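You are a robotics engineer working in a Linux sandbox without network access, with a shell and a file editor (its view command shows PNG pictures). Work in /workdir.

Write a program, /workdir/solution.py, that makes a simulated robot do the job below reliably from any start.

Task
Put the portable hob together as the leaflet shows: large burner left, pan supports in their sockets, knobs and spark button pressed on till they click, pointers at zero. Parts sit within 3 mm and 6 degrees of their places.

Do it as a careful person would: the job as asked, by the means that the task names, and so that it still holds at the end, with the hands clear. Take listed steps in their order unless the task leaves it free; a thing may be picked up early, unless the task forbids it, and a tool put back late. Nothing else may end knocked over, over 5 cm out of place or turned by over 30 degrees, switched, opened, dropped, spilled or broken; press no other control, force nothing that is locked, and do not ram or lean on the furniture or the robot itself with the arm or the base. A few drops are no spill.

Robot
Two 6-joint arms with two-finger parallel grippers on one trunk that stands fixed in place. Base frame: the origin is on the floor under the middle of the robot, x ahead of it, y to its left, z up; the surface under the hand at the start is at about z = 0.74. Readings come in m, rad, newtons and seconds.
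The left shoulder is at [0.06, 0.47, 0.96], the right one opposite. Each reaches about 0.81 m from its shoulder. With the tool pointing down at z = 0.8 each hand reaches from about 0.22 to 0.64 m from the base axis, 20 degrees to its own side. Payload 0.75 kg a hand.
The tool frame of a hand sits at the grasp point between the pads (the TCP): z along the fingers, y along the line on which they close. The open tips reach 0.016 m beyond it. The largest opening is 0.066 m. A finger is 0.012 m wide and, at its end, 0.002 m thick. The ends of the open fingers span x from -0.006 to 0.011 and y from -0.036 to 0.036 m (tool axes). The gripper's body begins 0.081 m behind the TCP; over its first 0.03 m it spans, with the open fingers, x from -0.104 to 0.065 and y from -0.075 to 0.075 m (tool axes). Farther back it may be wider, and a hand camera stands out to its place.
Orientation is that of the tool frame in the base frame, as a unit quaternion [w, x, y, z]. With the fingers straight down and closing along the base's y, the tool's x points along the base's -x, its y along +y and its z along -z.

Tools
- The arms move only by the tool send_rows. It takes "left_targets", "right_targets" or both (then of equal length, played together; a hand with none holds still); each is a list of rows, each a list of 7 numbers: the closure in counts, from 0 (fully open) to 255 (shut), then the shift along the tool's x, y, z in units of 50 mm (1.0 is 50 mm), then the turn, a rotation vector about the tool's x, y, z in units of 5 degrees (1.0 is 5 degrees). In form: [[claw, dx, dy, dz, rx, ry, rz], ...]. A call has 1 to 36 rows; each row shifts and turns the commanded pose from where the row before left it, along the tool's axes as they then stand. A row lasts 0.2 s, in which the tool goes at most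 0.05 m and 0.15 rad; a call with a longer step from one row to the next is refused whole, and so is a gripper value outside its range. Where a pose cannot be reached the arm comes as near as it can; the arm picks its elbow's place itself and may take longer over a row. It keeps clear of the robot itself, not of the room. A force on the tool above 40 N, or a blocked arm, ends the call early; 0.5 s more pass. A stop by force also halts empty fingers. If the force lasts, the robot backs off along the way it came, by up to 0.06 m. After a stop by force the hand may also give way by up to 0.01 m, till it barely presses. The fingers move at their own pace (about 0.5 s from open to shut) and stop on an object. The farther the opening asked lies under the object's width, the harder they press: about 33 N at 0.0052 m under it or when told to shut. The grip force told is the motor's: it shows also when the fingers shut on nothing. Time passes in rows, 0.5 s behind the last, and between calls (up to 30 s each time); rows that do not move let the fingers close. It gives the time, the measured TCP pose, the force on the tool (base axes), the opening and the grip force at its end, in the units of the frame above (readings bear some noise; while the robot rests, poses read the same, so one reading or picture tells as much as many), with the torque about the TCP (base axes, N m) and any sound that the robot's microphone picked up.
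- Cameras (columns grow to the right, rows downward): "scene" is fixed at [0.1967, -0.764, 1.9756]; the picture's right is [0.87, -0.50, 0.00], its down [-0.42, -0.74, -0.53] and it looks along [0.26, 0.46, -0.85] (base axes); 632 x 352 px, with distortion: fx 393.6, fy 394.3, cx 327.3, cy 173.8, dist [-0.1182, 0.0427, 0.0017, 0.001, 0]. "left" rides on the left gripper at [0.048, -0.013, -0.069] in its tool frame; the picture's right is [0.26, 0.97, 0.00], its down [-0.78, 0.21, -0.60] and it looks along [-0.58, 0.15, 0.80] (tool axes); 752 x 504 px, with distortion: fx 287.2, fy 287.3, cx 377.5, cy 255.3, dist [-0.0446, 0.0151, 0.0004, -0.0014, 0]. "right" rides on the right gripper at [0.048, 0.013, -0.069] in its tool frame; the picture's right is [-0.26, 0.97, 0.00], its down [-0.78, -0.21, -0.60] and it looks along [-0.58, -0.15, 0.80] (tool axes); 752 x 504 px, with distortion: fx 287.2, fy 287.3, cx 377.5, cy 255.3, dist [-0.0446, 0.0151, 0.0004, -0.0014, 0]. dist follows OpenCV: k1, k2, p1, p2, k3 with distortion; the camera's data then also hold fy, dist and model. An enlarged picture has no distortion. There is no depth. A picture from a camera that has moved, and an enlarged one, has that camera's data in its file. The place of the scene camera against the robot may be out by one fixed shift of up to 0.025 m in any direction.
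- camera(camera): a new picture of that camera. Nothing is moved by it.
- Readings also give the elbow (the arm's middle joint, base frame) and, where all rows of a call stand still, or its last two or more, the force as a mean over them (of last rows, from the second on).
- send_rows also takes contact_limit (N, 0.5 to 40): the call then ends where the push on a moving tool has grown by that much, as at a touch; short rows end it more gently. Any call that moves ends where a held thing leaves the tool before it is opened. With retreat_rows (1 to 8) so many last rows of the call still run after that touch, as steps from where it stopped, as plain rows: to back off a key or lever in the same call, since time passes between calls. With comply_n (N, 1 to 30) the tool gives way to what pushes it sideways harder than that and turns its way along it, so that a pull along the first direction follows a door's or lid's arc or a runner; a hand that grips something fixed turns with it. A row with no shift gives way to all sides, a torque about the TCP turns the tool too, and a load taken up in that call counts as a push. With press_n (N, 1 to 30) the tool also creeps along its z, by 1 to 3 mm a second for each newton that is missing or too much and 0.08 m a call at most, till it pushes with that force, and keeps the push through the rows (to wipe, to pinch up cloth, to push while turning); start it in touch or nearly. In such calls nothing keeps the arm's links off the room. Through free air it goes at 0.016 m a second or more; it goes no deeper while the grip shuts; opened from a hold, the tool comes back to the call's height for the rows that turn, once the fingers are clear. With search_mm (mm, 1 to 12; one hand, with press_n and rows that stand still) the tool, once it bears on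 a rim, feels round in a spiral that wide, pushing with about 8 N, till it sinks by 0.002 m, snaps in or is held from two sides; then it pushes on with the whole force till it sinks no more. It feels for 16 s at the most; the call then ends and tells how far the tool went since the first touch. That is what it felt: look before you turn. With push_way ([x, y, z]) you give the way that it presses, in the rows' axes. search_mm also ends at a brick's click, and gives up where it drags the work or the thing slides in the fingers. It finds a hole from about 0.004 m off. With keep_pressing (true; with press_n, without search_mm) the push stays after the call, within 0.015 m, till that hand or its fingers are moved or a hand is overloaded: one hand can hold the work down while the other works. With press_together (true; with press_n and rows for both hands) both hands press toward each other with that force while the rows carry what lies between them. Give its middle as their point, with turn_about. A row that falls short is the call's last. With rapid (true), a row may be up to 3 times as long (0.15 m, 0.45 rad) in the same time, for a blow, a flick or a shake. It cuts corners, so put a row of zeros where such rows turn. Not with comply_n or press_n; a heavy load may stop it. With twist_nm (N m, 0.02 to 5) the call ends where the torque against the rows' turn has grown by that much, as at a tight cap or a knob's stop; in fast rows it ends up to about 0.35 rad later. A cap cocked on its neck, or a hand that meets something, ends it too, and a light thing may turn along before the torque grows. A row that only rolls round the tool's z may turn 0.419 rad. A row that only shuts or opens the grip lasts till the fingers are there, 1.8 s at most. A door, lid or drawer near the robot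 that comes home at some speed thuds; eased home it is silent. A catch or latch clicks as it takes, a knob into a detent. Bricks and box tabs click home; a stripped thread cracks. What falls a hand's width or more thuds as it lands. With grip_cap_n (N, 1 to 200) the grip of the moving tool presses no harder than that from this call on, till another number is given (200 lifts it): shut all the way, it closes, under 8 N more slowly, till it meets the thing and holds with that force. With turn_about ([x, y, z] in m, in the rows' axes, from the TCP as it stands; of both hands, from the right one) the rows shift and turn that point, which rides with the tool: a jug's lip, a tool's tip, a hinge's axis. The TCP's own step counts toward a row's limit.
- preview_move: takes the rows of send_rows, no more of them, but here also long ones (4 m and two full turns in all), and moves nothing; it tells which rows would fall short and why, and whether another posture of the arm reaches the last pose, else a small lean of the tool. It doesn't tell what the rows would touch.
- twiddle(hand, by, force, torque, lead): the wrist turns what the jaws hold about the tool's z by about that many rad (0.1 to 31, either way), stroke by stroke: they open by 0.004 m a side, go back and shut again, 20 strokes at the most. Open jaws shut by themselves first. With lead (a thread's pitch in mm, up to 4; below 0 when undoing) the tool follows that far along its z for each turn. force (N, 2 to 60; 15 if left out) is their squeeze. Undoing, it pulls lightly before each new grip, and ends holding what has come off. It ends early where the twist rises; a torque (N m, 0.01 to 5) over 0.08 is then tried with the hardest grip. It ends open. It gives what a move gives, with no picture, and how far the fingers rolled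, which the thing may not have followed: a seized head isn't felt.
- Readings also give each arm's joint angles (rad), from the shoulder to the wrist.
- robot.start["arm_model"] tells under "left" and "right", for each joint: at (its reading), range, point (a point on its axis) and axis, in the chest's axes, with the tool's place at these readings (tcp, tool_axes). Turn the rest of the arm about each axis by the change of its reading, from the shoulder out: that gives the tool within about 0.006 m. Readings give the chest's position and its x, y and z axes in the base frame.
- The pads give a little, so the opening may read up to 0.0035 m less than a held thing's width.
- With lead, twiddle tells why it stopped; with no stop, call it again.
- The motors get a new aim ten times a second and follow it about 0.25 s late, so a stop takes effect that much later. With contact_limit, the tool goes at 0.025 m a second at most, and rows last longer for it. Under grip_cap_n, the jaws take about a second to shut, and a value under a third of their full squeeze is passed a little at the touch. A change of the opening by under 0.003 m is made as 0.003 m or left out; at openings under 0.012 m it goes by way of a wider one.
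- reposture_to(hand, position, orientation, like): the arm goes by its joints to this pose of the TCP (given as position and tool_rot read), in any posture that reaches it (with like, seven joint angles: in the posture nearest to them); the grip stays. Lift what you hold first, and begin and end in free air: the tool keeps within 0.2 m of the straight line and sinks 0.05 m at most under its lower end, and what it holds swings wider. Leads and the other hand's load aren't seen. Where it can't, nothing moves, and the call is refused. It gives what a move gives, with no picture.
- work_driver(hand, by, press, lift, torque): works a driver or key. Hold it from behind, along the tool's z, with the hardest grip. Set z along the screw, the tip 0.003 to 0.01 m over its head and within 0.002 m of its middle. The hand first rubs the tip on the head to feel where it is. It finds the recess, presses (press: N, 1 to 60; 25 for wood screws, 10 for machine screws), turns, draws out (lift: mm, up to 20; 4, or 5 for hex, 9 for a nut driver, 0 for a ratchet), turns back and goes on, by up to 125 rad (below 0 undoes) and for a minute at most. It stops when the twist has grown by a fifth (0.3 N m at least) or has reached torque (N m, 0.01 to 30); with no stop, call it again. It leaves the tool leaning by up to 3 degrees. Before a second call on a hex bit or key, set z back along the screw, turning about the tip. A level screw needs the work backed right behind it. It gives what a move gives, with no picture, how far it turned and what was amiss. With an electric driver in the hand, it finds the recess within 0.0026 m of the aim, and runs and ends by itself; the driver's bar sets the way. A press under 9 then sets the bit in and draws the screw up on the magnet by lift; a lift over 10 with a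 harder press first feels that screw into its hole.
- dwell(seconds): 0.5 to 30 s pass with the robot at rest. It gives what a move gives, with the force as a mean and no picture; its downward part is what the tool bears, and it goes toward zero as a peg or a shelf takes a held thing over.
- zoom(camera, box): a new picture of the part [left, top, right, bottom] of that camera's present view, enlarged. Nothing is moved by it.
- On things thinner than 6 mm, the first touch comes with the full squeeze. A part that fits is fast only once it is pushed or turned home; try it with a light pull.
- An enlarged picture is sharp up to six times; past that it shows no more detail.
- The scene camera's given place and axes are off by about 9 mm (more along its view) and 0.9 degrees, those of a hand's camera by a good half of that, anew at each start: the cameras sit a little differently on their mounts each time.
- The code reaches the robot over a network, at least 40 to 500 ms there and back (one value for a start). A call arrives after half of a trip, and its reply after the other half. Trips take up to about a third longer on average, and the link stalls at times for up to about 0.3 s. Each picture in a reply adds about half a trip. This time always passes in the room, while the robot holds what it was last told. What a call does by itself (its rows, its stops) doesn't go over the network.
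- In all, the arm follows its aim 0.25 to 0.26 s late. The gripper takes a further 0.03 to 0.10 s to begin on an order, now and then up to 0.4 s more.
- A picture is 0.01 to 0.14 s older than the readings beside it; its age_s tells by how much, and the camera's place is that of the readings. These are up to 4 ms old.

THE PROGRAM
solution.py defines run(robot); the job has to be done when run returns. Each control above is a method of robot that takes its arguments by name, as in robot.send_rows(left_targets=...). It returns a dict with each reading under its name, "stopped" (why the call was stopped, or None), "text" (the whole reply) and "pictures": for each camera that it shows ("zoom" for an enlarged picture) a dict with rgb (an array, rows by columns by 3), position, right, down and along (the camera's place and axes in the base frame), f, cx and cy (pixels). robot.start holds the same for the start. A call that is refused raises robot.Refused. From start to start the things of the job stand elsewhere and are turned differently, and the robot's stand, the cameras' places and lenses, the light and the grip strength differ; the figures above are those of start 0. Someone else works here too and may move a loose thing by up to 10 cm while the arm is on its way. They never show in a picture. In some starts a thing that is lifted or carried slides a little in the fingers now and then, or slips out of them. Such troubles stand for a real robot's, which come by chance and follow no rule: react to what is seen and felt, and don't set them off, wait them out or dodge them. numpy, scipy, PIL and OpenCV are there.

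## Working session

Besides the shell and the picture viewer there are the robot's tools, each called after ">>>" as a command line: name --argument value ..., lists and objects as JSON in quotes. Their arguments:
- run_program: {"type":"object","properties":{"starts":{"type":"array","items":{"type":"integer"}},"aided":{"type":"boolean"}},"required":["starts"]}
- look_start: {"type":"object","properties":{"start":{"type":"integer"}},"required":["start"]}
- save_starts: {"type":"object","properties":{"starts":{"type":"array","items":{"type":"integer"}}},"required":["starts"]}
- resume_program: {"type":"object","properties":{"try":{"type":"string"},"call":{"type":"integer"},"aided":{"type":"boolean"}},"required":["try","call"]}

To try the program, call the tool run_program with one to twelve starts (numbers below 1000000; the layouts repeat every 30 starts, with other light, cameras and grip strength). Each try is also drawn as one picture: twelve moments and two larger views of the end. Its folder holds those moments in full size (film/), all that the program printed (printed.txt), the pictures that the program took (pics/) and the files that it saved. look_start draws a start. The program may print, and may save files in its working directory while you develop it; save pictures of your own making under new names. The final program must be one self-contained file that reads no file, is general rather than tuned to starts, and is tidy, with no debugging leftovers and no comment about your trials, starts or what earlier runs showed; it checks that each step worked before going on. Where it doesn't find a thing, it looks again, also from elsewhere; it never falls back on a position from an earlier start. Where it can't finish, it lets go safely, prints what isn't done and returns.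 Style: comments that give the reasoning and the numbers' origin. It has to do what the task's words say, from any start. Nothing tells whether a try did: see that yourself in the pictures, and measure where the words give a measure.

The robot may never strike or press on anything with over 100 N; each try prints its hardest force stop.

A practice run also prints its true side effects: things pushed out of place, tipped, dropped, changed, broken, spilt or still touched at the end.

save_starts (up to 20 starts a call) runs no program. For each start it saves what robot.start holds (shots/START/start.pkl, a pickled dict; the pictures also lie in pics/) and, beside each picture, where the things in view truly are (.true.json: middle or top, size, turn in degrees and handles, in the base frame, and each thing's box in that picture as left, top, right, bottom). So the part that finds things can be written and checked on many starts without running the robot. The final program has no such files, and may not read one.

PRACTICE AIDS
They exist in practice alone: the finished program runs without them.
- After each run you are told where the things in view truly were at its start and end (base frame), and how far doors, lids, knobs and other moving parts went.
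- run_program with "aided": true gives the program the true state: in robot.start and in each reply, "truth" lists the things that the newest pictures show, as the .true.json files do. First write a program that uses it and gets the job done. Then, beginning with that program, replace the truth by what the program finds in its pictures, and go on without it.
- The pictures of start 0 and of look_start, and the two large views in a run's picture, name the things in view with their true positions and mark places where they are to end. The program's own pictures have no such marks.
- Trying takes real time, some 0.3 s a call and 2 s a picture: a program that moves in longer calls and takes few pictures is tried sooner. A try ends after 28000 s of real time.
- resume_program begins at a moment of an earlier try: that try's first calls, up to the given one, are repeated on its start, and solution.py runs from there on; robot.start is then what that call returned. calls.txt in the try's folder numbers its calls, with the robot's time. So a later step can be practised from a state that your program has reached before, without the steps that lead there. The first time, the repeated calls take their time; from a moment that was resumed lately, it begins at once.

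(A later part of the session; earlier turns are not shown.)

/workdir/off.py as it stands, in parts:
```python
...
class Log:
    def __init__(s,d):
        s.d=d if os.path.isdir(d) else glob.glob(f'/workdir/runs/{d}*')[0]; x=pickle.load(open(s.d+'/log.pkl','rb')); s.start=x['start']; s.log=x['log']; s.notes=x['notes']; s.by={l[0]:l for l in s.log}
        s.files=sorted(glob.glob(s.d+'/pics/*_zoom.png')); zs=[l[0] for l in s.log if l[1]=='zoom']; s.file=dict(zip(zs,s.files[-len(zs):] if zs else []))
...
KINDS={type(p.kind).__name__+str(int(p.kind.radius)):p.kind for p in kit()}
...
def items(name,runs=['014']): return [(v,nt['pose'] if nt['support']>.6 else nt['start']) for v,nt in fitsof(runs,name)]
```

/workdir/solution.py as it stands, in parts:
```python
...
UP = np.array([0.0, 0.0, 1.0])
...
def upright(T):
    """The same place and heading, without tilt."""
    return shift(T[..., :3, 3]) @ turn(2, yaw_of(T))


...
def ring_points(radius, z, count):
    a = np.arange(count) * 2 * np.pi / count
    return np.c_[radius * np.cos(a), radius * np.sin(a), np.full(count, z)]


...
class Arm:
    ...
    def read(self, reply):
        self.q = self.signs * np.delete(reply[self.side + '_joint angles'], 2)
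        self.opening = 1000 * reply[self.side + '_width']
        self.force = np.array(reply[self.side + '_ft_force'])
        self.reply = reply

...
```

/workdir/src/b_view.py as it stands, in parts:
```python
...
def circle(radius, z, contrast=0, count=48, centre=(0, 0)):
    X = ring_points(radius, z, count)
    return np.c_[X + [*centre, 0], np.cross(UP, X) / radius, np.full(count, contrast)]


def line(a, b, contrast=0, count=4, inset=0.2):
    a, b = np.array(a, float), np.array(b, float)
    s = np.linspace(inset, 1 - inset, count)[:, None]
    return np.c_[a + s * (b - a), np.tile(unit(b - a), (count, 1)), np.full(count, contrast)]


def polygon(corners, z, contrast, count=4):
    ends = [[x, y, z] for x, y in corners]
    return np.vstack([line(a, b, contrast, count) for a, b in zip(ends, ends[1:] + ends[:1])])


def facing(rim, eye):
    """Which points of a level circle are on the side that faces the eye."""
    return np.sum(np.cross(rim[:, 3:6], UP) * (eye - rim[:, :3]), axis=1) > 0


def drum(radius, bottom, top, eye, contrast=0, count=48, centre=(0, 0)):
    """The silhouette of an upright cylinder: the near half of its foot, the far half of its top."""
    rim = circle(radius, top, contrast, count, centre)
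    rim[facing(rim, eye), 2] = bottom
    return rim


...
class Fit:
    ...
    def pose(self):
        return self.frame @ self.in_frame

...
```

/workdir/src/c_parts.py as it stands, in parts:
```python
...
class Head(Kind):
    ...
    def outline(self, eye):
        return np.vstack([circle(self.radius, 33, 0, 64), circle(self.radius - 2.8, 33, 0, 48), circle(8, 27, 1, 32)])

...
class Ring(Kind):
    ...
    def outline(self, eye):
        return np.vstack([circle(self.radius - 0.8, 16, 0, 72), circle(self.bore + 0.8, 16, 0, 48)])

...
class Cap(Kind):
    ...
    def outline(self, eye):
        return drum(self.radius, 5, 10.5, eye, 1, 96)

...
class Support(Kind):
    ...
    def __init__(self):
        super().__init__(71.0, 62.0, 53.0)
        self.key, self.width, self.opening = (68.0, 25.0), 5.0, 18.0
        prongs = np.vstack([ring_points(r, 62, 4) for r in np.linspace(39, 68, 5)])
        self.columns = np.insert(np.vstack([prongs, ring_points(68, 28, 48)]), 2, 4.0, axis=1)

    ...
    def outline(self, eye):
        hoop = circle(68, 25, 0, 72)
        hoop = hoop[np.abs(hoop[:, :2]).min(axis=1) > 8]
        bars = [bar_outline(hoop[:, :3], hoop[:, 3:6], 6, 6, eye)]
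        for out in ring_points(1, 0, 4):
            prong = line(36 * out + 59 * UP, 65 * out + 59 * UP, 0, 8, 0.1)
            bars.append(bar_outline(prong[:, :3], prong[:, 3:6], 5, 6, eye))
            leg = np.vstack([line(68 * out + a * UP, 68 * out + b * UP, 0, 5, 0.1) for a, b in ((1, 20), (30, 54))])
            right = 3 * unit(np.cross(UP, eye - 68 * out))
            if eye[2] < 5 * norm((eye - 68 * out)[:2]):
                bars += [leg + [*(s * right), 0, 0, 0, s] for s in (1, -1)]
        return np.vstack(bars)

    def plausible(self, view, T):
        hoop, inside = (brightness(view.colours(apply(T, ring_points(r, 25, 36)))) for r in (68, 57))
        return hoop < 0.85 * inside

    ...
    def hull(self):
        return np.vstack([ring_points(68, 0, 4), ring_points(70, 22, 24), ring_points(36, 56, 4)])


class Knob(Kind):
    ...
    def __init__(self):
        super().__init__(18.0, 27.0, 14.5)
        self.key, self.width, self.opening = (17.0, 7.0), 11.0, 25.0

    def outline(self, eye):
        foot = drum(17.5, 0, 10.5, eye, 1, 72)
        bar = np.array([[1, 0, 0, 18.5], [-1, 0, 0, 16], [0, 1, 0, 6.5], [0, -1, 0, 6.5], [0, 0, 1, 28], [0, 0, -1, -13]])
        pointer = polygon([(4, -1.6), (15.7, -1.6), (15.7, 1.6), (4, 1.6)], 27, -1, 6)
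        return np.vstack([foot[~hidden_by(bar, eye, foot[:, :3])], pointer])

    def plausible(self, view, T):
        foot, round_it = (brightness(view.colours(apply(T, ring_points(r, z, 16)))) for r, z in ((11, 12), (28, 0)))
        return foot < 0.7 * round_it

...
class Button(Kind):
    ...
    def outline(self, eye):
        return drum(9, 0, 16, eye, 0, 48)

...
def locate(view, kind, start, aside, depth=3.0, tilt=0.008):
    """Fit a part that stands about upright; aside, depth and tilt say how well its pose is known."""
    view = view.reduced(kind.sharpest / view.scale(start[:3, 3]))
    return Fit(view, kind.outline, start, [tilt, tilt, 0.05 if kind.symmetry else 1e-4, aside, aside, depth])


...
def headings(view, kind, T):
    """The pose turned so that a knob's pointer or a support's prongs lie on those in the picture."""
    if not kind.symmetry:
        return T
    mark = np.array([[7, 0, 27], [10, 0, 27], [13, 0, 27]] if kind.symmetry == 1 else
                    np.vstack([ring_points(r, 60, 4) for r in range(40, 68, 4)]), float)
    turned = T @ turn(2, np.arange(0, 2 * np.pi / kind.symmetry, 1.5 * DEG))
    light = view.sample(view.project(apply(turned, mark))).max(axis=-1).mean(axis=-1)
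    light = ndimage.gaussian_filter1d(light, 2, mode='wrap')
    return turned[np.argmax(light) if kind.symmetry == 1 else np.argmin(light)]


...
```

```bash
cd /workdir && cat harness.py build.py x4.py xall.py mock.py
```

```text
# ======== development harness (not part of the final program)
import pickle, sys, time, traceback, os
np.set_printoptions(precision=2, suppress=True, linewidth=220)
class Rec:
    def __init__(s, robot, n0=0):
        s.r=robot; s.start=robot.start; s.Refused=robot.Refused; s.log=[]; s.n=n0; s.notes=[]
    def __getattr__(s, name):
        f=getattr(s.r,name)
        def call(**kw):
            s.n+=1
            rep=f(**kw)
            slim=dict(rep); slim['pictures']={k:{a:b for a,b in p.items() if a!='rgb'} for k,p in (rep.get('pictures') or {}).items()}
            s.log.append((s.n,name,kw,slim))
            if name not in('zoom','camera'):
                extra=[l for l in rep['text'].split('\n') if l and not l.startswith(('left_','right_','chest','time')) and 'joints allow' not in l and 'stops so far' not in l and l!=rep['stopped']]
                if extra or rep['stopped']: print('  call',s.n,name,rep['stopped'],extra)
            return rep
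        return call
def note(robot,**kw): robot.notes.append(dict(n=robot.n,**kw))
def dev(main,robot,n0=0):
    out=sys.stdout; sys.stdout=open('log.txt','w',buffering=1); rec=Rec(robot,n0); t=time.process_time()
    try: main(rec)
    except BaseException as e: traceback.print_exc(file=sys.stdout); print(repr(e),file=out)
    finally:
        st={k:v for k,v in rec.start.items() if k!='pictures'}; st['pictures']={k:{a:(b if a!='rgb' else np.zeros(b.shape[:2]+(0,))) for a,b in p.items()} for k,p in (rec.start.get('pictures') or {}).items()}
        pickle.dump(dict(start=st,log=rec.log,notes=rec.notes),open('log.pkl','wb'))
        print('calls',rec.n,'cpu',round(time.process_time()-t),file=out); sys.stdout.close(); sys.stdout=out

def instrument(rec):
    """log fits and moves"""
    G=globals(); st={}
    def wrapm(cls,name,after):
        f=getattr(cls,name)
        def g(self,*a,**k):
            r=f(self,*a,**k); after(self,r,*a,**k); return r
        setattr(cls,name,g)
    def T(): return 'n%d t%.0f'%(rec.n,next((l[3]['time_s'] for l in rec.log[::-1] if 'time_s' in l[3]),0))
    def looked(arm,v,*a,**k):
        st['v']=v; st['n']=rec.n; note(rec,kind='look',side=arm.side,camera=v.camera,grip=arm.grip,opening=arm.opening,q=arm.q,hob=st['job'].room.hob if 'job' in st else None,held=arm.held)
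    wrapm(Arm,'look',looked)
    def fitted(fit,r,view,model,start,*a,**k):
        name=type(model.__self__).__name__+str(int(model.__self__.radius)) if hasattr(model,'__self__') else model.__name__
        caller=[f.name for f in traceback.extract_stack()]
        o=fit.outline()
        note(rec,kind='fit',name=name,pose=fit.pose,start=start,support=fit.support,count=fit.count,pix=st['v'].project(o[:,:3]),spot='spot' in caller)
        if 'spot' not in caller:
            d=vector_of(inv(start)@fit.pose); print(T(),'  fit',name,'sup %.2f n %d'%(fit.support,fit.count),'d',np.round(d[:3]/DEG,1),np.round(d[3:],1))
    wrapm(Fit,'__init__',fitted)
    ff=Arm.follow
    def follow(arm,path,*a,**k):
        q0=arm.q; r=ff(arm,path,*a,**k); e=arm.grip[:3,3]-arm.grip_at(path[-1])[:3,3]
        print(T(),'  mv',arm.side[0],len(path),'by',np.round(arm.grip_at(path[-1])[:3,3]-arm.grip_at(q0)[:3,3],1),'err',np.round(e,1),'dq',np.round(1e3*(arm.q-path[-1])).astype(int),'F',np.round(arm.force).astype(int),'w %.1f'%arm.opening); return r
    Arm.follow=follow
    wrapm(Arm,'settle',lambda arm,r,*a,**k:print(T(),' settled %.2f'%r))
    wrapm(Arm,'push',lambda arm,r,q,p,f:print(T(),' push',f,arm.grip[:3,3],arm.force))
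    wrapm(Arm,'set_opening',lambda arm,r,*a,**k:print(T(),' opening',a,'%.1f'%arm.opening,arm.reply[arm.side+'_grasp_force']))
    wrapm(Arm,'measure_play',lambda arm,r:print(T(),'play',arm.play*1e3,'lag',arm.lag*1e3))
    wrapm(Job,'calibrate',lambda j,r,arm:print(T(),'CAL',arm.side,arm.errors[:10]/DEG,arm.errors[10:13],arm.errors[13:16]/DEG,arm.errors[16:],vector_of(j.room.hob)))
    wrapm(Job,'take_stock',lambda j,r,v:print(T(),'stock',[(p.name,np.round(p.pose[:3,3]).tolist(),round(yaw_of(p.pose)/DEG)) for p in j.room.parts if p.pose is not None and not p.fitted and st.get(p.name) is not p.pose and not st.update({p.name:p.pose})]))
    def routed(j,r,p):
        f=lambda G:'az%4.0f lean%3.0f %s'%(np.arctan2(G[1,2],G[0,2])/DEG,np.arccos(-G[2,2])/DEG,'top' if G[2,0]>0 else 'bot')
        print(T(),'ROUTE',p.name,r[2].side,f(p.pose@r[0]),'->',f(j.room.hob@r[3]@r[1]),r[3][:3,3])
    wrapm(Job,'route',routed)
    wrapm(Job,'see_held',lambda j,seat,arm,p,g:print(T(),' held vs seat',np.round(vector_of(inv(seat)@p.pose)*([1/DEG]*3+[1]*3),1)))
    wrapm(Job,'inspect',lambda j,r,arm,p,g:print(T(),'INSPECT',p.name,'aside %.1f above %.1f turned %.1f'%(r[0],r[1],r[2]/DEG),p.pose[:3,3]))
    ji=Job.__init__
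    def init(j,*a): ji(j,*a); st['job']=j
    Job.__init__=init
    return st
def checkpoint(job,rec):
    for a in job.arms: a.robot=None
    open('ck%d.pkl'%rec.n,'wb').write(pickle.dumps(freeze(job)))
    for a in job.arms: a.robot=rec
    print('CHECKPOINT',rec.n)
def freeze(job):
    arms=[{k:v for k,v in a.__dict__.items() if k not in('robot','reply')} for a in job.arms]
    parts=[{k:v for k,v in p.__dict__.items() if k not in('kind','seat')} for p in job.room.parts]
    return dict(arms=arms,parts=parts,hob=job.room.hob,out=[job.arms.index(a) for a in job.out])
def thaw(rec,folder,n):
    import glob
    d=glob.glob('/workdir/runs/'+folder+'*')[0]; x=pickle.load(open(d+'/ck%d.pkl'%n,'rb'))
    real=rec.start; rec.start=pickle.load(open(d+'/log.pkl','rb'))['start']; job=Job(rec); rec.n=n
    for a,v in zip(job.arms,x['arms']): a.__dict__.update(v); a.reply=real
    for p,v in zip(job.room.parts,x['parts']): p.__dict__.update(v)
    job.room.hob=x['hob']; job.out=[job.arms[i] for i in x['out']]
    return job
START=int(os.getcwd().rsplit('start',1)[1].split('_')[0]) if 'start' in os.getcwd() else -1
import sys,glob
lib=''.join(open(f).read() for f in sorted(glob.glob('/workdir/src/*.py')))
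open('/workdir/lib.py','w').write(lib)
if len(sys.argv)>1:
    open('/workdir/solution.py','w').write(lib if sys.argv[1]=='final' else lib.replace('def run(robot)','def run_job(robot)')+open('/workdir/harness.py').read()+open(sys.argv[1]).read())
def main(robot):
    instrument(robot); job=Job(robot); job.prepare(); checkpoint(job,robot)
    sets={0:[0,1],1:[2,3],2:[8,9],4:[12,11,10]}
    for i in sets.get(START,[]):
        part=job.room.parts[i]
        for leg in range(2):
            if part.fitted or part.pose is None: break
            job.move(part); checkpoint(job,robot)
def run(robot): dev(main,robot)
def main(robot):
    instrument(robot); job=Job(robot); job.prepare(); checkpoint(job,robot)
    for part in job.room.parts:
        for leg in range(4):
            if part.fitted or part.pose is None: break
            job.move(part); checkpoint(job,robot)
def run(robot): dev(main,robot)
"""python mock.py START : runs solution.py against a fake robot with stubbed vision"""
import sys,os,pickle,json,numpy as np,types
sys.path.insert(0,'/workdir')
from t import setup
s=int(sys.argv[1]); d=f'/tmp/mock/m_start{s}'; os.makedirs(d,exist_ok=True)
tarms,world=setup(s); start=pickle.load(open(f'/workdir/shots/{s}/start.pkl','rb'))
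os.chdir(d); S=types.ModuleType('S'); exec(compile(open('/workdir/solution.py').read(),'solution.py','exec'),S.__dict__)
from lib import *
import inspect,textwrap
exec(textwrap.dedent(inspect.getsource(Arm.inverse)).replace('a + b - 6','a + b - .5').replace('def inverse','def inverse2')); Arm.inverse=inverse2
rng=np.random.default_rng(s); opts=sys.argv[2:]
class Fake:
    class Refused(Exception): pass
    def __init__(r):
        r.start=start; r.A={a.side:a for a in tarms}; r.t=0; r.hold={}; r.worst=99; r.pics=0; r.calls=0
        for a in tarms: a.cmd=a.forward(a.q); a.w=66; a.lag=np.array([0,19,12,0,2,0])/1e3
    def reply(r,stopped=None,text=''):
        o=dict(stopped=stopped,text=text,time_s=r.t,pictures={})
        for k,a in r.A.items(): o.update({k+'_joint angles':np.insert(a.signs*a.q,2,0),k+'_width':a.w/1e3,k+'_ft_force':[0,0,0],k+'_grasp_force':0})
        return o
    def go(r,a,j):
        c,short=a.inverse(a.cmd); c=c+j; old=a.q; a.q=np.clip(a.q,c+a.lag-a.PLAY,c+a.lag+a.PLAY)
        if np.abs(a.q-old).max()>0.4: print('MOCK joint jump',a.q,old)
        h=r.hold.get(a.side)
        if h:
            p,T=h; p.pose=a.grip@T
            for other in world.parts:
                seat=world.hob@other.seat
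                if type(other.kind) is type(p.kind) and norm(seat[:2,3]-p.pose[:2,3])<25 and p.pose[2,3]<seat[2,3]-.3:
                    a.q=a.aim(T[:3,3],seat[:3,3]); p.pose=a.grip@T
        near=min(world.parts,key=lambda p:norm(p.pose[:2,3]-a.grip[:2,3])-(44 if p.kind.radius>50 else 0))
        c=world.clearance(apply(a.grip,hand_points(a.w)),h[0] if h else near).min()
        if c<0: print('MOCK touch %.1f'%c,a.side,a.grip[:3,3].round())
    def send_rows(r,**k):
        side='left' if 'left_targets' in k else 'right'; a=r.A[side]; rows=np.array(k[side+'_targets']); r.calls+=1
        assert 1<=len(rows)<=36 and norm(rows[:,1:4]).max()<=1 and norm(rows[:,4:]).max()*5*DEG<=.15 and np.isfinite(rows).all()
        j=rng.normal(size=6)*[1,1,2,2,2,2]/1e3; r.t+=.75+.2*len(rows); text=''
        for row in rows:
            want=66*(1-row[0]/255); h=r.hold.get(side)
            if h and want>h[0].kind.width+1:
                p=h[0]; p.pose=upright(p.pose); del r.hold[side]; h=None
            if not h and want<1 and a.w>want+1:
                for p in world.parts:
                    g=apply(inv(p.pose),a.grip[:3,3]); r0=51 if p.kind.radius==57.5 else 44 if p.kind.radius==71 else 0
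                    if abs(norm(g[:2])-r0)<4 and abs(g[2]-p.kind.grip_height)<5: h=r.hold[side]=(p,inv(a.grip)@p.pose)
            a.w=h[0].kind.width-.5 if h else want
            a.cmd=a.cmd@pose_of(np.r_[row[4:]*5*DEG,row[1:4]*50]); r.go(a,j)
            if h and h[0].kind.clicks and a.cmd[2,3]<a.forward(a.q)[2,3]-8: text='sound: a click'
            if h and 'drop' in opts and h[0].pose[2,3]>830 and rng.random()<.01:
                p=h[0]; T=upright(p.pose); on=np.all(np.abs(apply(inv(world.hob),T[:3,3])-HOB_MIDDLE)[:2]<HOB_HALF[:2]); T[2,3]=HOB_TOP if on else BOARD; p.pose=T; del r.hold[side]; a.w=0
                print('MOCK drop',p.name,T[:3,3]); return r.reply('the thing left the tool')
        return r.reply(text=text)
    def reposture_to(r,hand,position,orientation,like):
        a=r.A[hand]; a.cmd=a.forward(a.signs*np.delete(like,2)); r.go(a,0); r.t+=1; return r.reply()
    def zoom(r,camera,box):
        a=r.A[camera]; f,c,size=a.lens; assert 0<=box[0]<box[2]<=size[0] and 0<=box[1]<box[3]<=size[1],box
        r.cam=a.camera_at(a.q); k=size[0]/(box[2]-box[0]); r.t+=.4; r.pics+=1
        return dict(pictures=dict(zoom=dict(rgb=np.zeros((size[1],size[0],3),np.uint8),f=f*k,cx=(c[0]-box[0])*k,cy=(c[1]-box[1])*k)))
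def same(a,b): return type(a).__name__==type(b).__name__ and a.radius==b.radius
del S.Fit.pose
def finit(f,view,model,start,sigma,about=None,search=True):
    span=[2*max(sigma[3:])] if sigma is not None else [0]
    f.view,f.model,f.pose,f.support,f.count,f.information,f.spread=view,model,start,0,0,np.eye(6)*[1e6,1e6,1e6,9,9,9],np.ones(6)*.1
    E=view.camera@inv(r.cam)
    if hasattr(model,'__self__'):
        k=model.__self__; c=[E@p.pose for p in world.parts if same(p.kind,k) and norm((E@p.pose)[:3,3]-start[:3,3])<max(span)+5]
        if not c: return
        n=k.symmetry; y=yaw_of(inv(c[0])@start); f.pose=c[0]@turn(2,y-wrap(y,2*np.pi/n) if n else y)
    elif model.__name__=='hob_outline': f.pose=E@world.hob
    o=f.outline(); f.count=len(o); f.support=1. if f.count>=12 else 0
S.Fit.__init__=finit
S.find_hob=lambda v:(lambda f:f if f.count>120 else None)(S.Fit(v,S.hob_outline,world.hob,None))
S.spot=lambda v,k,level:[S.Fit(v,k.outline,p.pose,None) for p in world.parts if same(p.kind,k) and abs(p.pose[2,3]-level)<10 and v.sees(apply(p.pose,ring_points(k.radius,k.height,16))).mean()>.8]
for K in (S.Liner,S.Head,S.Ring,S.Cap,S.Support,S.Knob,S.Button): K.plausible=lambda *a:True
S.headings=lambda v,k,T:T
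r=Fake(); S.run(r)
ok=[p.name for p in world.parts if not any(same(q.kind,p.kind) and norm((world.hob@p.seat)[:3,3]-q.pose[:3,3])<3 for q in world.parts)]
print('start',s,'time %.0f calls %d pics %d'%(r.t,r.calls,r.pics),'not seated:',ok)
```

```bash
cd /workdir && cat off.py ov.py t.py; ls runs runs/014_start6 | head -60
```

```text
from lib import *
import pickle,json,os,glob
np.set_printoptions(precision=2,suppress=True,linewidth=220)
class Log:
    def __init__(s,d):
        s.d=d if os.path.isdir(d) else glob.glob(f'/workdir/runs/{d}*')[0]; x=pickle.load(open(s.d+'/log.pkl','rb')); s.start=x['start']; s.log=x['log']; s.notes=x['notes']; s.by={l[0]:l for l in s.log}
        s.files=sorted(glob.glob(s.d+'/pics/*_zoom.png')); zs=[l[0] for l in s.log if l[1]=='zoom']; s.file=dict(zip(zs,s.files[-len(zs):] if zs else []))
    def pic(s,n):
        p=dict(s.by[n][3]['pictures']['zoom']); p['rgb']=cv2.imread(s.file[n])[...,::-1].copy(); return p
def draw(rgb,pts,col=(0,255,0),scale=1,gamma=1):
    im=np.clip(rgb,0,255); im=(255*(im/255.)**gamma).astype(np.uint8); im=cv2.resize(im,None,fx=scale,fy=scale,interpolation=cv2.INTER_CUBIC)
    for u in np.asarray(pts).reshape(-1,2):
        if np.all(np.abs(u)<5000): cv2.circle(im,tuple(np.round(((u+0.5)*scale-0.5)*16).astype(int)),14,col,-1,cv2.LINE_AA,4)
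    return im
def tile(ims,cols,out='/workdir/v/m.png',scale=1):
    h=max(i.shape[0] for i in ims);w=max(i.shape[1] for i in ims);M=np.zeros((h*((len(ims)+cols-1)//cols),w*cols,3),np.uint8)
    for k,i in enumerate(ims): M[k//cols*h:k//cols*h+i.shape[0],k%cols*w:k%cols*w+i.shape[1]]=i
    if scale!=1: M=cv2.resize(M,None,fx=scale,fy=scale,interpolation=cv2.INTER_AREA)
    cv2.imwrite(out,M[...,::-1])
def fitshape(views,shape,x0,free,reach=(3,2,1.5),show=True):
    """views: (view,pose); shape(x,eye)->outline; returns x"""
    x=np.array(x0,float); free=np.array(free)
    for rc in reach:
        data=[]
        for v,T in views:
            eye=apply(inv(T),v.eye); o=moved(T,shape(x,eye)); m=v.sees(o[:,:3])
            if m.sum()<6: continue
            pix,n,clear=v.edges(o[m],rc); m[m]=clear; data.append((v,T,eye,m,pix[clear],n[clear]))
        def res(y):
            z=x.copy(); z[free]=y
            return np.concatenate([np.sum((v.project(apply(T,shape(z,eye)[m,:3]))-pix)*n,1) for v,T,eye,m,pix,n in data])
        s=least_squares(res,x[free],loss='cauchy',f_scale=.4,diff_step=1e-4,x_scale=1); x[free]=s.x
    if show: print(x,'n',len(s.fun),'inl %.2f'%np.mean(np.abs(s.fun)<.8),'med %.2f'%np.median(np.abs(s.fun)))
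    return x
def getview(L,n):
    nt=[x for x in L.notes if x['n']==n and x['kind']=='look'][0]
    v=View(L.pic(n),nt['camera'],[(nt['grip'],partial(hidden_by,s)) for s in finger_solids(nt['opening'])]); v.note=nt; v.n=n; return v
KINDS={type(p.kind).__name__+str(int(p.kind.radius)):p.kind for p in kit()}
def fitsof(runs,name,spot=False,minsup=0):
    for r in runs:
        for d in sorted(glob.glob('/workdir/runs/'+r+'*')):
            L=Log(d); last={}
            for nt in L.notes:
                if nt['kind']=='fit' and nt['name']==name and nt['spot']==spot and nt['support']>=minsup: last[nt['n'],tuple(np.round(nt['pose'][:2,3]/30)) if spot else 0]=nt
            for (n,_),nt in last.items():
                v=getview(L,n); v.tag=os.path.basename(d)[4:]+':%d'%n; yield v,nt
def show(v,fit,text='',crop=True):
    o=fit.outline(); u=v.project(o[:,:3]); rgb=v.rgb
    k=1
    if crop and len(u):
        c=(u.max(0)+u.min(0))/2; h=max(np.ptp(u,axis=0).max()*.62,20); k=190/h
        rgb=cv2.warpAffine(rgb,np.array([[k,0,190-k*c[0]],[0,k,190-k*c[1]]]),(380,380),flags=cv2.INTER_CUBIC); u=(u-c)*k+190
    im=draw(rgb,u,gamma=.7); cv2.putText(im,'%s %.2f %d %s'%(getattr(v,'tag',''),fit.support,fit.count,text),(4,16),0,.5,(255,255,0),1,cv2.LINE_AA); return im
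def bundle(items,shape,x0,level,yaw=False,sharp=3,rounds=3,names=None,zs=1.):
    """items: (view,start); shape(x,eye)->outline with fixed length or (outline,mask)"""
    from scipy.sparse import lil_matrix
    x=np.array(x0,float); items=[(v.reduced(sharp/v.scale(T[:3,3])),shift(T[0,3],T[1,3],level)@turn(2,yaw_of(T))) for v,T in items]
    sig=np.array([.006,.006,.1 if yaw else 1e-3,5,5,zs])
    def sh(x,e):
        o=shape(x,e); return o if isinstance(o,tuple) else (o,np.ones(len(o),bool))
    for r in range(rounds):
        fits=[Fit(v,lambda e:(lambda o,m:o[m])(*sh(x,e)),T,sig*[1,1,.5,.6,.6,1]) for v,T in items]; data=[]
        for (v,T),f in zip(items,fits):
            if f.support<(.3 if r==0 else .5): continue
            e=apply(inv(f.pose),v.eye); o,m=sh(x,e); o=moved(f.pose,o); m=m&v.sees(o[:,:3]); pix,n,c=v.edges(o[m],4 if r==0 else 2.5); m[m]=c; data.append((v,T,vector_of(inv(T)@f.pose),e,m,pix[c],n[c]))
        def res(y):
            out=[]
            for i,(v,T,_,e,m,pix,n) in enumerate(data):
                p=y[len(x)+6*i:][:6]; out+=[np.sum((v.project(apply(T@pose_of(p),sh(y[:len(x)],e)[0][m,:3]))-pix)*n,1),p/sig*.6]
            return np.concatenate(out)
        S=lil_matrix((sum(d[4].sum()+6 for d in data),len(x)+6*len(data))); S[:,:len(x)]=1; k=0
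        for i,d in enumerate(data): n=d[4].sum()+6; S[k:k+n,len(x)+6*i:len(x)+6*i+6]=1; k+=n
        s=least_squares(res,np.r_[x,np.concatenate([d[2] for d in data])],jac_sparsity=S,loss='soft_l1',f_scale=.5,x_scale='jac',max_nfev=25); x=s.x[:len(x)]
    print(' '.join('%s=%.2f'%a for a in zip(names.split(),x)),'| views',len(data),'med %.2f'%np.median(np.abs(s.fun)),'sup',np.round(np.percentile([f.support for f in fits],[0,25,50]),2),'z sd %.2f'%np.std(s.x[len(x)+5::6]))
    return x,[(v,f) for (v,T),f in zip(items,fits)]
def items(name,runs=['014']): return [(v,nt['pose'] if nt['support']>.6 else nt['start']) for v,nt in fitsof(runs,name)]
"""python ov.py RUN cols scale n n ... : pictures with the fitted outlines; n may be a:b"""
import sys
from off import *
def overlay(L,n,plain=False):
    im=L.pic(n)['rgb']; im=(255*(im/255.)**.75).astype(np.uint8); y=16
    for nt in L.notes:
        if nt['n']==n and nt['kind']=='fit' and not plain and (not nt['spot'] or nt['support']>.5):
            col=(0,255,255) if 'hob' in nt['name'] else (0,255,0) if nt['support']>.65 else (255,0,255)
            im=draw(im,nt['pix'],col); y+=18; cv2.putText(im,'%s %.2f %d'%(nt['name'],nt['support'],nt['count']),(4,y),0,.55,(255,255,0),1,cv2.LINE_AA)
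    cv2.putText(im,str(n),(4,16),0,.6,(255,255,0),2,cv2.LINE_AA); return im
if __name__=='__main__':
    ims=[]
    for a in sys.argv[3:]:
        if 'start' in a: L=Log(a); continue
        if ':' in a: lo,hi=map(int,a.split(':')); ims+=[overlay(L,n) for n in sorted(L.file) if lo<=n<=hi]
        else: ims.append(overlay(L,int(a.rstrip('p')),a.endswith('p')))
    tile(ims,int(sys.argv[1]),scale=float(sys.argv[2]))
from off import *
import time
class FR: pass
def truth(s):
    T={}
    for c in('scene','left','right'):
        for t in json.load(open(f'shots/{s}/pics/000_{c}.true.json'))['things']: T[(t['name'],tuple(t['centre']))]=t
    return list(T.values())
def setup(s):
    r=FR(); r.start=pickle.load(open(f'shots/{s}/start.pkl','rb')); arms=[Arm(r,'left'),Arm(r,'right')]; room=Room(); tr=truth(s)
    h=[t for t in tr if t['name']=='portable hob'][0]
    room.hob=shift(h['centre'][0]*1e3,h['centre'][1]*1e3,HOB_TOP)@turn(2,(h['yaw']+90)*DEG)@shift(23,0,0)
    for p in room.parts:
        key={'knob':'hob knob'}.get(p.name.split(' ',1)[1],p.name.split(' ',1)[1] if p.name.split()[0] in('left','right') else p.name)
        t=[t for t in tr if t['name']==key][0]; tr.remove(t)
        p.pose=shift(t['centre'][0]*1e3,t['centre'][1]*1e3,t['foot_top_z'][0]*1e3)@turn(2,(t['yaw']+90+45*(key=='pan support'))*DEG)
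    return arms,room
if __name__=='__main__':
  for s in (0,):
    arms,room=setup(s)
    for p in room.parts:
        goal=room.hob@p.seat;t=time.time();out=[]
        def show(a,src,dst):
            c,h1,h2=room.plan(a,p,src,dst)
            if not np.isfinite(c): return f'{a.side} -'
            G1,G2=src@h1,dst@h2
            f=lambda G:'az%4.0f lean%3.0f %s'%(np.arctan2(G[1,2],G[0,2])/DEG,np.arccos(-G[2,2])/DEG,'top' if G[2,0]>0 else 'bot')
            return f'{a.side} {c:.1f} {f(G1)} -> {f(G2)}'
        print(p.name,[show(a,p.pose,goal) for a in arms],round(time.time()-t,2))
        st=room.hob@(shift(0,LEFT,0) if p.kind.__class__ in(Liner,Head) else shift(-110,45,0))
        if p.name in('right drip liner','small burner head','right knob','spark button'): print('    via',show(arms[0],p.pose,st),'|',show(arms[1],st,goal))
        p.pose=goal@turn(2,np.pi/4*isinstance(p.kind,Support))
runs:
002_start1
004_start13
005_start0
006_start0
007_start3
007_start7
008_start0
009_start0
009_start13
009_start21
009_start5
010_start0
010_start21
011_start0
012_start0
012_start1
012_start2
012_start4
013_start0
013_start1
013_start2
013_start4
014_start6
014_start7
014_start8
014_start9

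runs/014_start6:
calls.txt
ck51.pkl
film
film.png
log.pkl
log.txt
pics
printed.txt
solution.py
```

```bash
cd /workdir && python - <<'EOF'
import re
p='src/c_parts.py'; s=open(p).read()
s=s.replace("circle(self.radius - 2.8, 33, 0, 48), circle(8, 27, 1, 32)","circle(self.radius - 3, 33, 0, 48), circle(7.9, 26.4, 1, 32)")
s=s.replace("np.vstack([circle(self.radius - 0.8, 16, 0, 72), circle(self.bore + 0.8, 16, 0, 48)])","np.vstack([circle(self.radius - 0.8, 15.5, 0, 72), circle(self.bore + 0.65, 15.5, 0, 48)])")
s=s.replace("drum(self.radius, 5, 10.5, eye, 1, 96)","drum(self.radius, 5.3, 10.8, eye, 0, 96)")
s=s.replace("self.key, self.width, self.opening = (68.0, 25.0), 5.0, 18.0","self.key, self.width, self.opening = (68.0, 22.5), 4.7, 18.0")
s=s.replace("super().__init__(71.0, 62.0, 53.0)","super().__init__(71.0, 61.0, 52.0)")
s=s.replace("ring_points(r, 62, 4) for r in np.linspace(39, 68, 5)","ring_points(r, 61, 4) for r in np.linspace(39, 68, 5)").replace("ring_points(68, 28, 48)","ring_points(68, 26, 48)")
s=s.replace("hoop = circle(68, 25, 0, 72)","hoop = circle(67.9, 22.5, 0, 72)")
s=s.replace("line(36 * out + 59 * UP, 65 * out + 59 * UP, 0, 8, 0.1)","line(36 * out + 57.5 * UP, 65 * out + 57.5 * UP, 0, 8, 0.1)").replace("prong[:, 3:6], 5, 6, eye","prong[:, 3:6], 4.7, 7, eye")
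s=s.replace("((1, 20), (30, 54))","((1, 18), (28, 53))").replace("right = 3 * unit","right = 2.9 * unit").replace("ring_points(r, 25, 36)","ring_points(r, 22.5, 36)").replace("ring_points(70, 22, 24), ring_points(36, 56, 4)","ring_points(70, 19.5, 24), ring_points(36, 54, 4)")
s=s.replace("super().__init__(18.0, 27.0, 14.5)","super().__init__(18.0, 27.4, 17.5)").replace("(17.0, 7.0), 11.0, 25.0","(17.0, 6.5), 11.0, 25.0")
old=s[s.index("        foot = drum(17.5, 0, 10.5"):s.index("        return np.vstack([foot[~hidden_by")]
new='''        foot, shoulder = circle(17.9, 0, 1, 72), circle(16.2, 12.7, 1, 72)
        foot = np.where(facing(foot, eye, 0.13)[:, None], foot, shoulder)
        bar = np.array([[1, 0, 0, 17], [-1, 0, 0, 17], [0, 1, 0, 6.5], [0, -1, 0, 6.5], [0, 0, 1, 28], [0, 0, -1, -13]])
        pointer = polygon([(2, -1.63), (13.7, -1.63), (13.7, 1.63), (2, 1.63)], 27.4, -1, 6)
'''
s=s.replace(old,new)
s=s.replace("ring_points(r, z, 16)))) for r, z in ((11, 12), (28, 0))","ring_points(r, z, 16)))) for r, z in ((11, 14.7), (28, 0))")
s=s.replace("return drum(9, 0, 16, eye, 0, 48)","return np.vstack([drum(9, 0, 16.2, eye, 0, 48), circle(7.05, 18.2, 0, 24)])")
s=s.replace("[[7, 0, 27], [10, 0, 27], [13, 0, 27]]","[[6, 0, 27.4], [9, 0, 27.4], [12, 0, 27.4]]")
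open(p,'w').write(s)
p='src/b_view.py'; s=open(p).read()
s=s.replace('''def facing(rim, eye):
    """Which points of a level circle are on the side that faces the eye."""
    return np.sum(np.cross(rim[:, 3:6], UP) * (eye - rim[:, :3]), axis=1) > 0''','''def facing(rim, eye, taper=0.0):
    """Which points of a level circle on a cylinder or a cone are on the side that faces the eye."""
    return np.sum((np.cross(rim[:, 3:6], UP) + taper * UP) * (eye - rim[:, :3]), axis=1) > 0''')
open(p,'w').write(s)
EOF
python build.py && cat > e1.py <<'EOF'
from off import *
for name,k in KINDS.items():
    it=items(name); sup=[];dz=[]
    for v,T in it:
        f=locate(v,k,upright(T),2,2); sup.append(f.support); dz.append(f.pose[2,3])
    print(name,len(it),np.round(np.percentile(sup,[0,10,25,50]),2),'z',np.round(np.percentile(dz,[0,25,50,75,100]),1))
EOF
python e1.py; cat runs/014_start6/solution.py | tail -25; cat runs/014_start6/printed.txt; cat shots/6/pics/000_scene.true.json | head -50
```

```text
    parts=[{k:v for k,v in p.__dict__.items() if k not in('kind','seat')} for p in job.room.parts]
    return dict(arms=arms,parts=parts,hob=job.room.hob,out=[job.arms.index(a) for a in job.out])
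def thaw(rec,folder,n):
    import glob
    d=glob.glob('/workdir/runs/'+folder+'*')[0]; x=pickle.load(open(d+'/ck%d.pkl'%n,'rb'))
    real=rec.start; rec.start=pickle.load(open(d+'/log.pkl','rb'))['start']; job=Job(rec); rec.n=n
    for a,v in zip(job.arms,x['arms']): a.__dict__.update(v); a.reply=real
    for p,v in zip(job.room.parts,x['parts']): p.__dict__.update(v)
    job.room.hob=x['hob']; job.out=[job.arms[i] for i in x['out']]
    return job
START=int(os.getcwd().rsplit('start',1)[1].split('_')[0]) if 'start' in os.getcwd() else -1
def main(robot):
    instrument(robot); job=Job(robot); job.prepare(); checkpoint(job,robot)
    rng=np.random.default_rng(START)
    for i in ([2,3,10,11,12] if START%2 else [4,5,6,7,8]):
        part=job.room.parts[i]; arm=job.arms[START%2]; seen=[]
        if part.pose is None: continue
        for k in range(5):
            mid=part.pose[:3,3]+UP*part.kind.height/2
            q,_=job.room.vantages(arm,mid,[125,150] if i!=8 else [190,220],22)
            d=unit(arm.camera_at(q)[:,:3,3]-mid)
            nov=np.min([norm(d-s) for s in seen],0) if seen else d[:,2]
            j=np.argmax(nov-.12*norm(q-arm.q)); seen.append(d[j]); job.travel(arm,q[j])
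            v=arm.look(apply(part.pose,ring_points(part.kind.radius+22,part.kind.height/2,12))); locate(v,part.kind,part.pose,4)
def run(robot): dev(main,robot)
calls 102 cpu 44
{"time_s": 0.0, "things": [{"name": "portable hob", "centre": [0.558, -0.103, 0.776], "size": [0.37, 0.258, 0.073], "yaw": -92.0, "tilt": 0, "foot_top_z": [0.74, 0.813], "box": [280, 124, 376, 207]}, {"name": "drip liner", "centre": [0.468, 0.304, 0.755], "size": [0.116, 0.113, 0.014], "yaw": -98.0, "tilt": 0, "foot_top_z": [0.748, 0.762], "box": [275, 231, 308, 259]}, {"name": "large burner head", "centre": [0.565, 0.164, 0.765], "size": [0.058, 0.058, 0.033], "yaw": -98.0, "tilt": 0, "foot_top_z": [0.749, 0.782], "box": [283, 198, 298, 211]}, {"name": "large flame ring", "centre": [0.567, -0.358, 0.756], "size": [0.058, 0.058, 0.016], "yaw": -90.0, "tilt": 0, "foot_top_z": [0.748, 0.764]}, {"name": "large burner cap", "centre": [0.479, -0.358, 0.754], "size": [0.058, 0.058, 0.013], "yaw": -90.0, "tilt": 0, "foot_top_z": [0.748, 0.761], "box": [367, 130, 379, 140]}, {"name": "pan support", "centre": [0.442, -0.482, 0.779], "size": [0.142, 0.142, 0.062], "yaw": -90.0, "tilt": 0, "foot_top_z": [0.748, 0.81], "box": [376, 104, 407, 133]}, {"name": "drip liner", "centre": [0.626, 0.282, 0.755], "size": [0.116, 0.113, 0.014], "yaw": -98.0, "tilt": 0, "foot_top_z": [0.748, 0.762], "box": [244, 209, 275, 235]}, {"name": "small burner head", "centre": [0.649, 0.153, 0.765], "size": [0.044, 0.044, 0.033], "yaw": -98.0, "tilt": 0, "foot_top_z": [0.749, 0.782], "box": [268, 189, 279, 200]}, {"name": "small flame ring", "centre": [0.402, -0.358, 0.756], "size": [0.044, 0.044, 0.016], "yaw": -90.0, "tilt": 0, "foot_top_z": [0.748, 0.764], "box": [383, 136, 393, 145]}, {"name": "small burner cap", "centre": [0.649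, -0.358, 0.754], "size": [0.044, 0.044, 0.013], "yaw": -90.0, "tilt": 0, "foot_top_z": [0.748, 0.761], "box": [334, 119, 343, 126]}, {"name": "pan support", "centre": [0.612, -0.482, 0.779], "size": [0.142, 0.142, 0.062], "yaw": -90.0, "tilt": 0, "foot_top_z": [0.748, 0.81], "box": [343, 92, 374, 120]}, {"name": "hob knob", "centre": [0.49, 0.169, 0.761], "size": [0.036, 0.034, 0.027], "yaw": -73.0, "tilt": 0, "foot_top_z": [0.748, 0.775], "box": [302, 212, 311, 222]}, {"name": "hob knob", "centre": [0.395, 0.182, 0.761], "size": [0.036, 0.034, 0.027], "yaw": -138.0, "tilt": 0, "foot_top_z": [0.748, 0.775], "box": [322, 224, 332, 235]}, {"name": "spark button", "centre": [0.448, 0.216, 0.757], "size": [0.018, 0.018, 0.018], "yaw": 172.0, "tilt": 0, "foot_top_z": [0.748, 0.766], "box": [307, 227, 312, 234]}, {"name": "drip liner board", "centre": [0.541, 0.248, 0.752], "size": [0.25, 0.335, 0.024], "yaw": -98.0, "tilt": 0, "foot_top_z": [0.74, 0.764], "box": [230, 187, 339, 276]}]}Traceback (most recent call last):
  File "/workdir/e1.py", line 6, in <module>
    print(name,len(it),np.round(np.percentile(sup,[0,10,25,50]),2),'z',np.round(np.percentile(dz,[0,25,50,75,100]),1))
                                ~~~~~~~~~~~~~^^^^^^^^^^^^^^^^^^
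    return _quantile_unchecked(
        a, q, axis, out, overwrite_input, method, keepdims, weights)
    return _ureduce(a,
                    func=_quantile_ureduce_func,
    ...<5 lines>...
                    overwrite_input=overwrite_input,
                    method=method)
    r = func(a, **kwargs)
    result = _quantile(arr,
                       quantiles=q,
    ...<2 lines>...
                       out=out,
                       weights=wgt)
    slices_having_nans = np.isnan(arr[-1, ...])
                                  ~~~^^^^^^^^^
IndexError: index -1 is out of bounds for axis 0 with size 0
```

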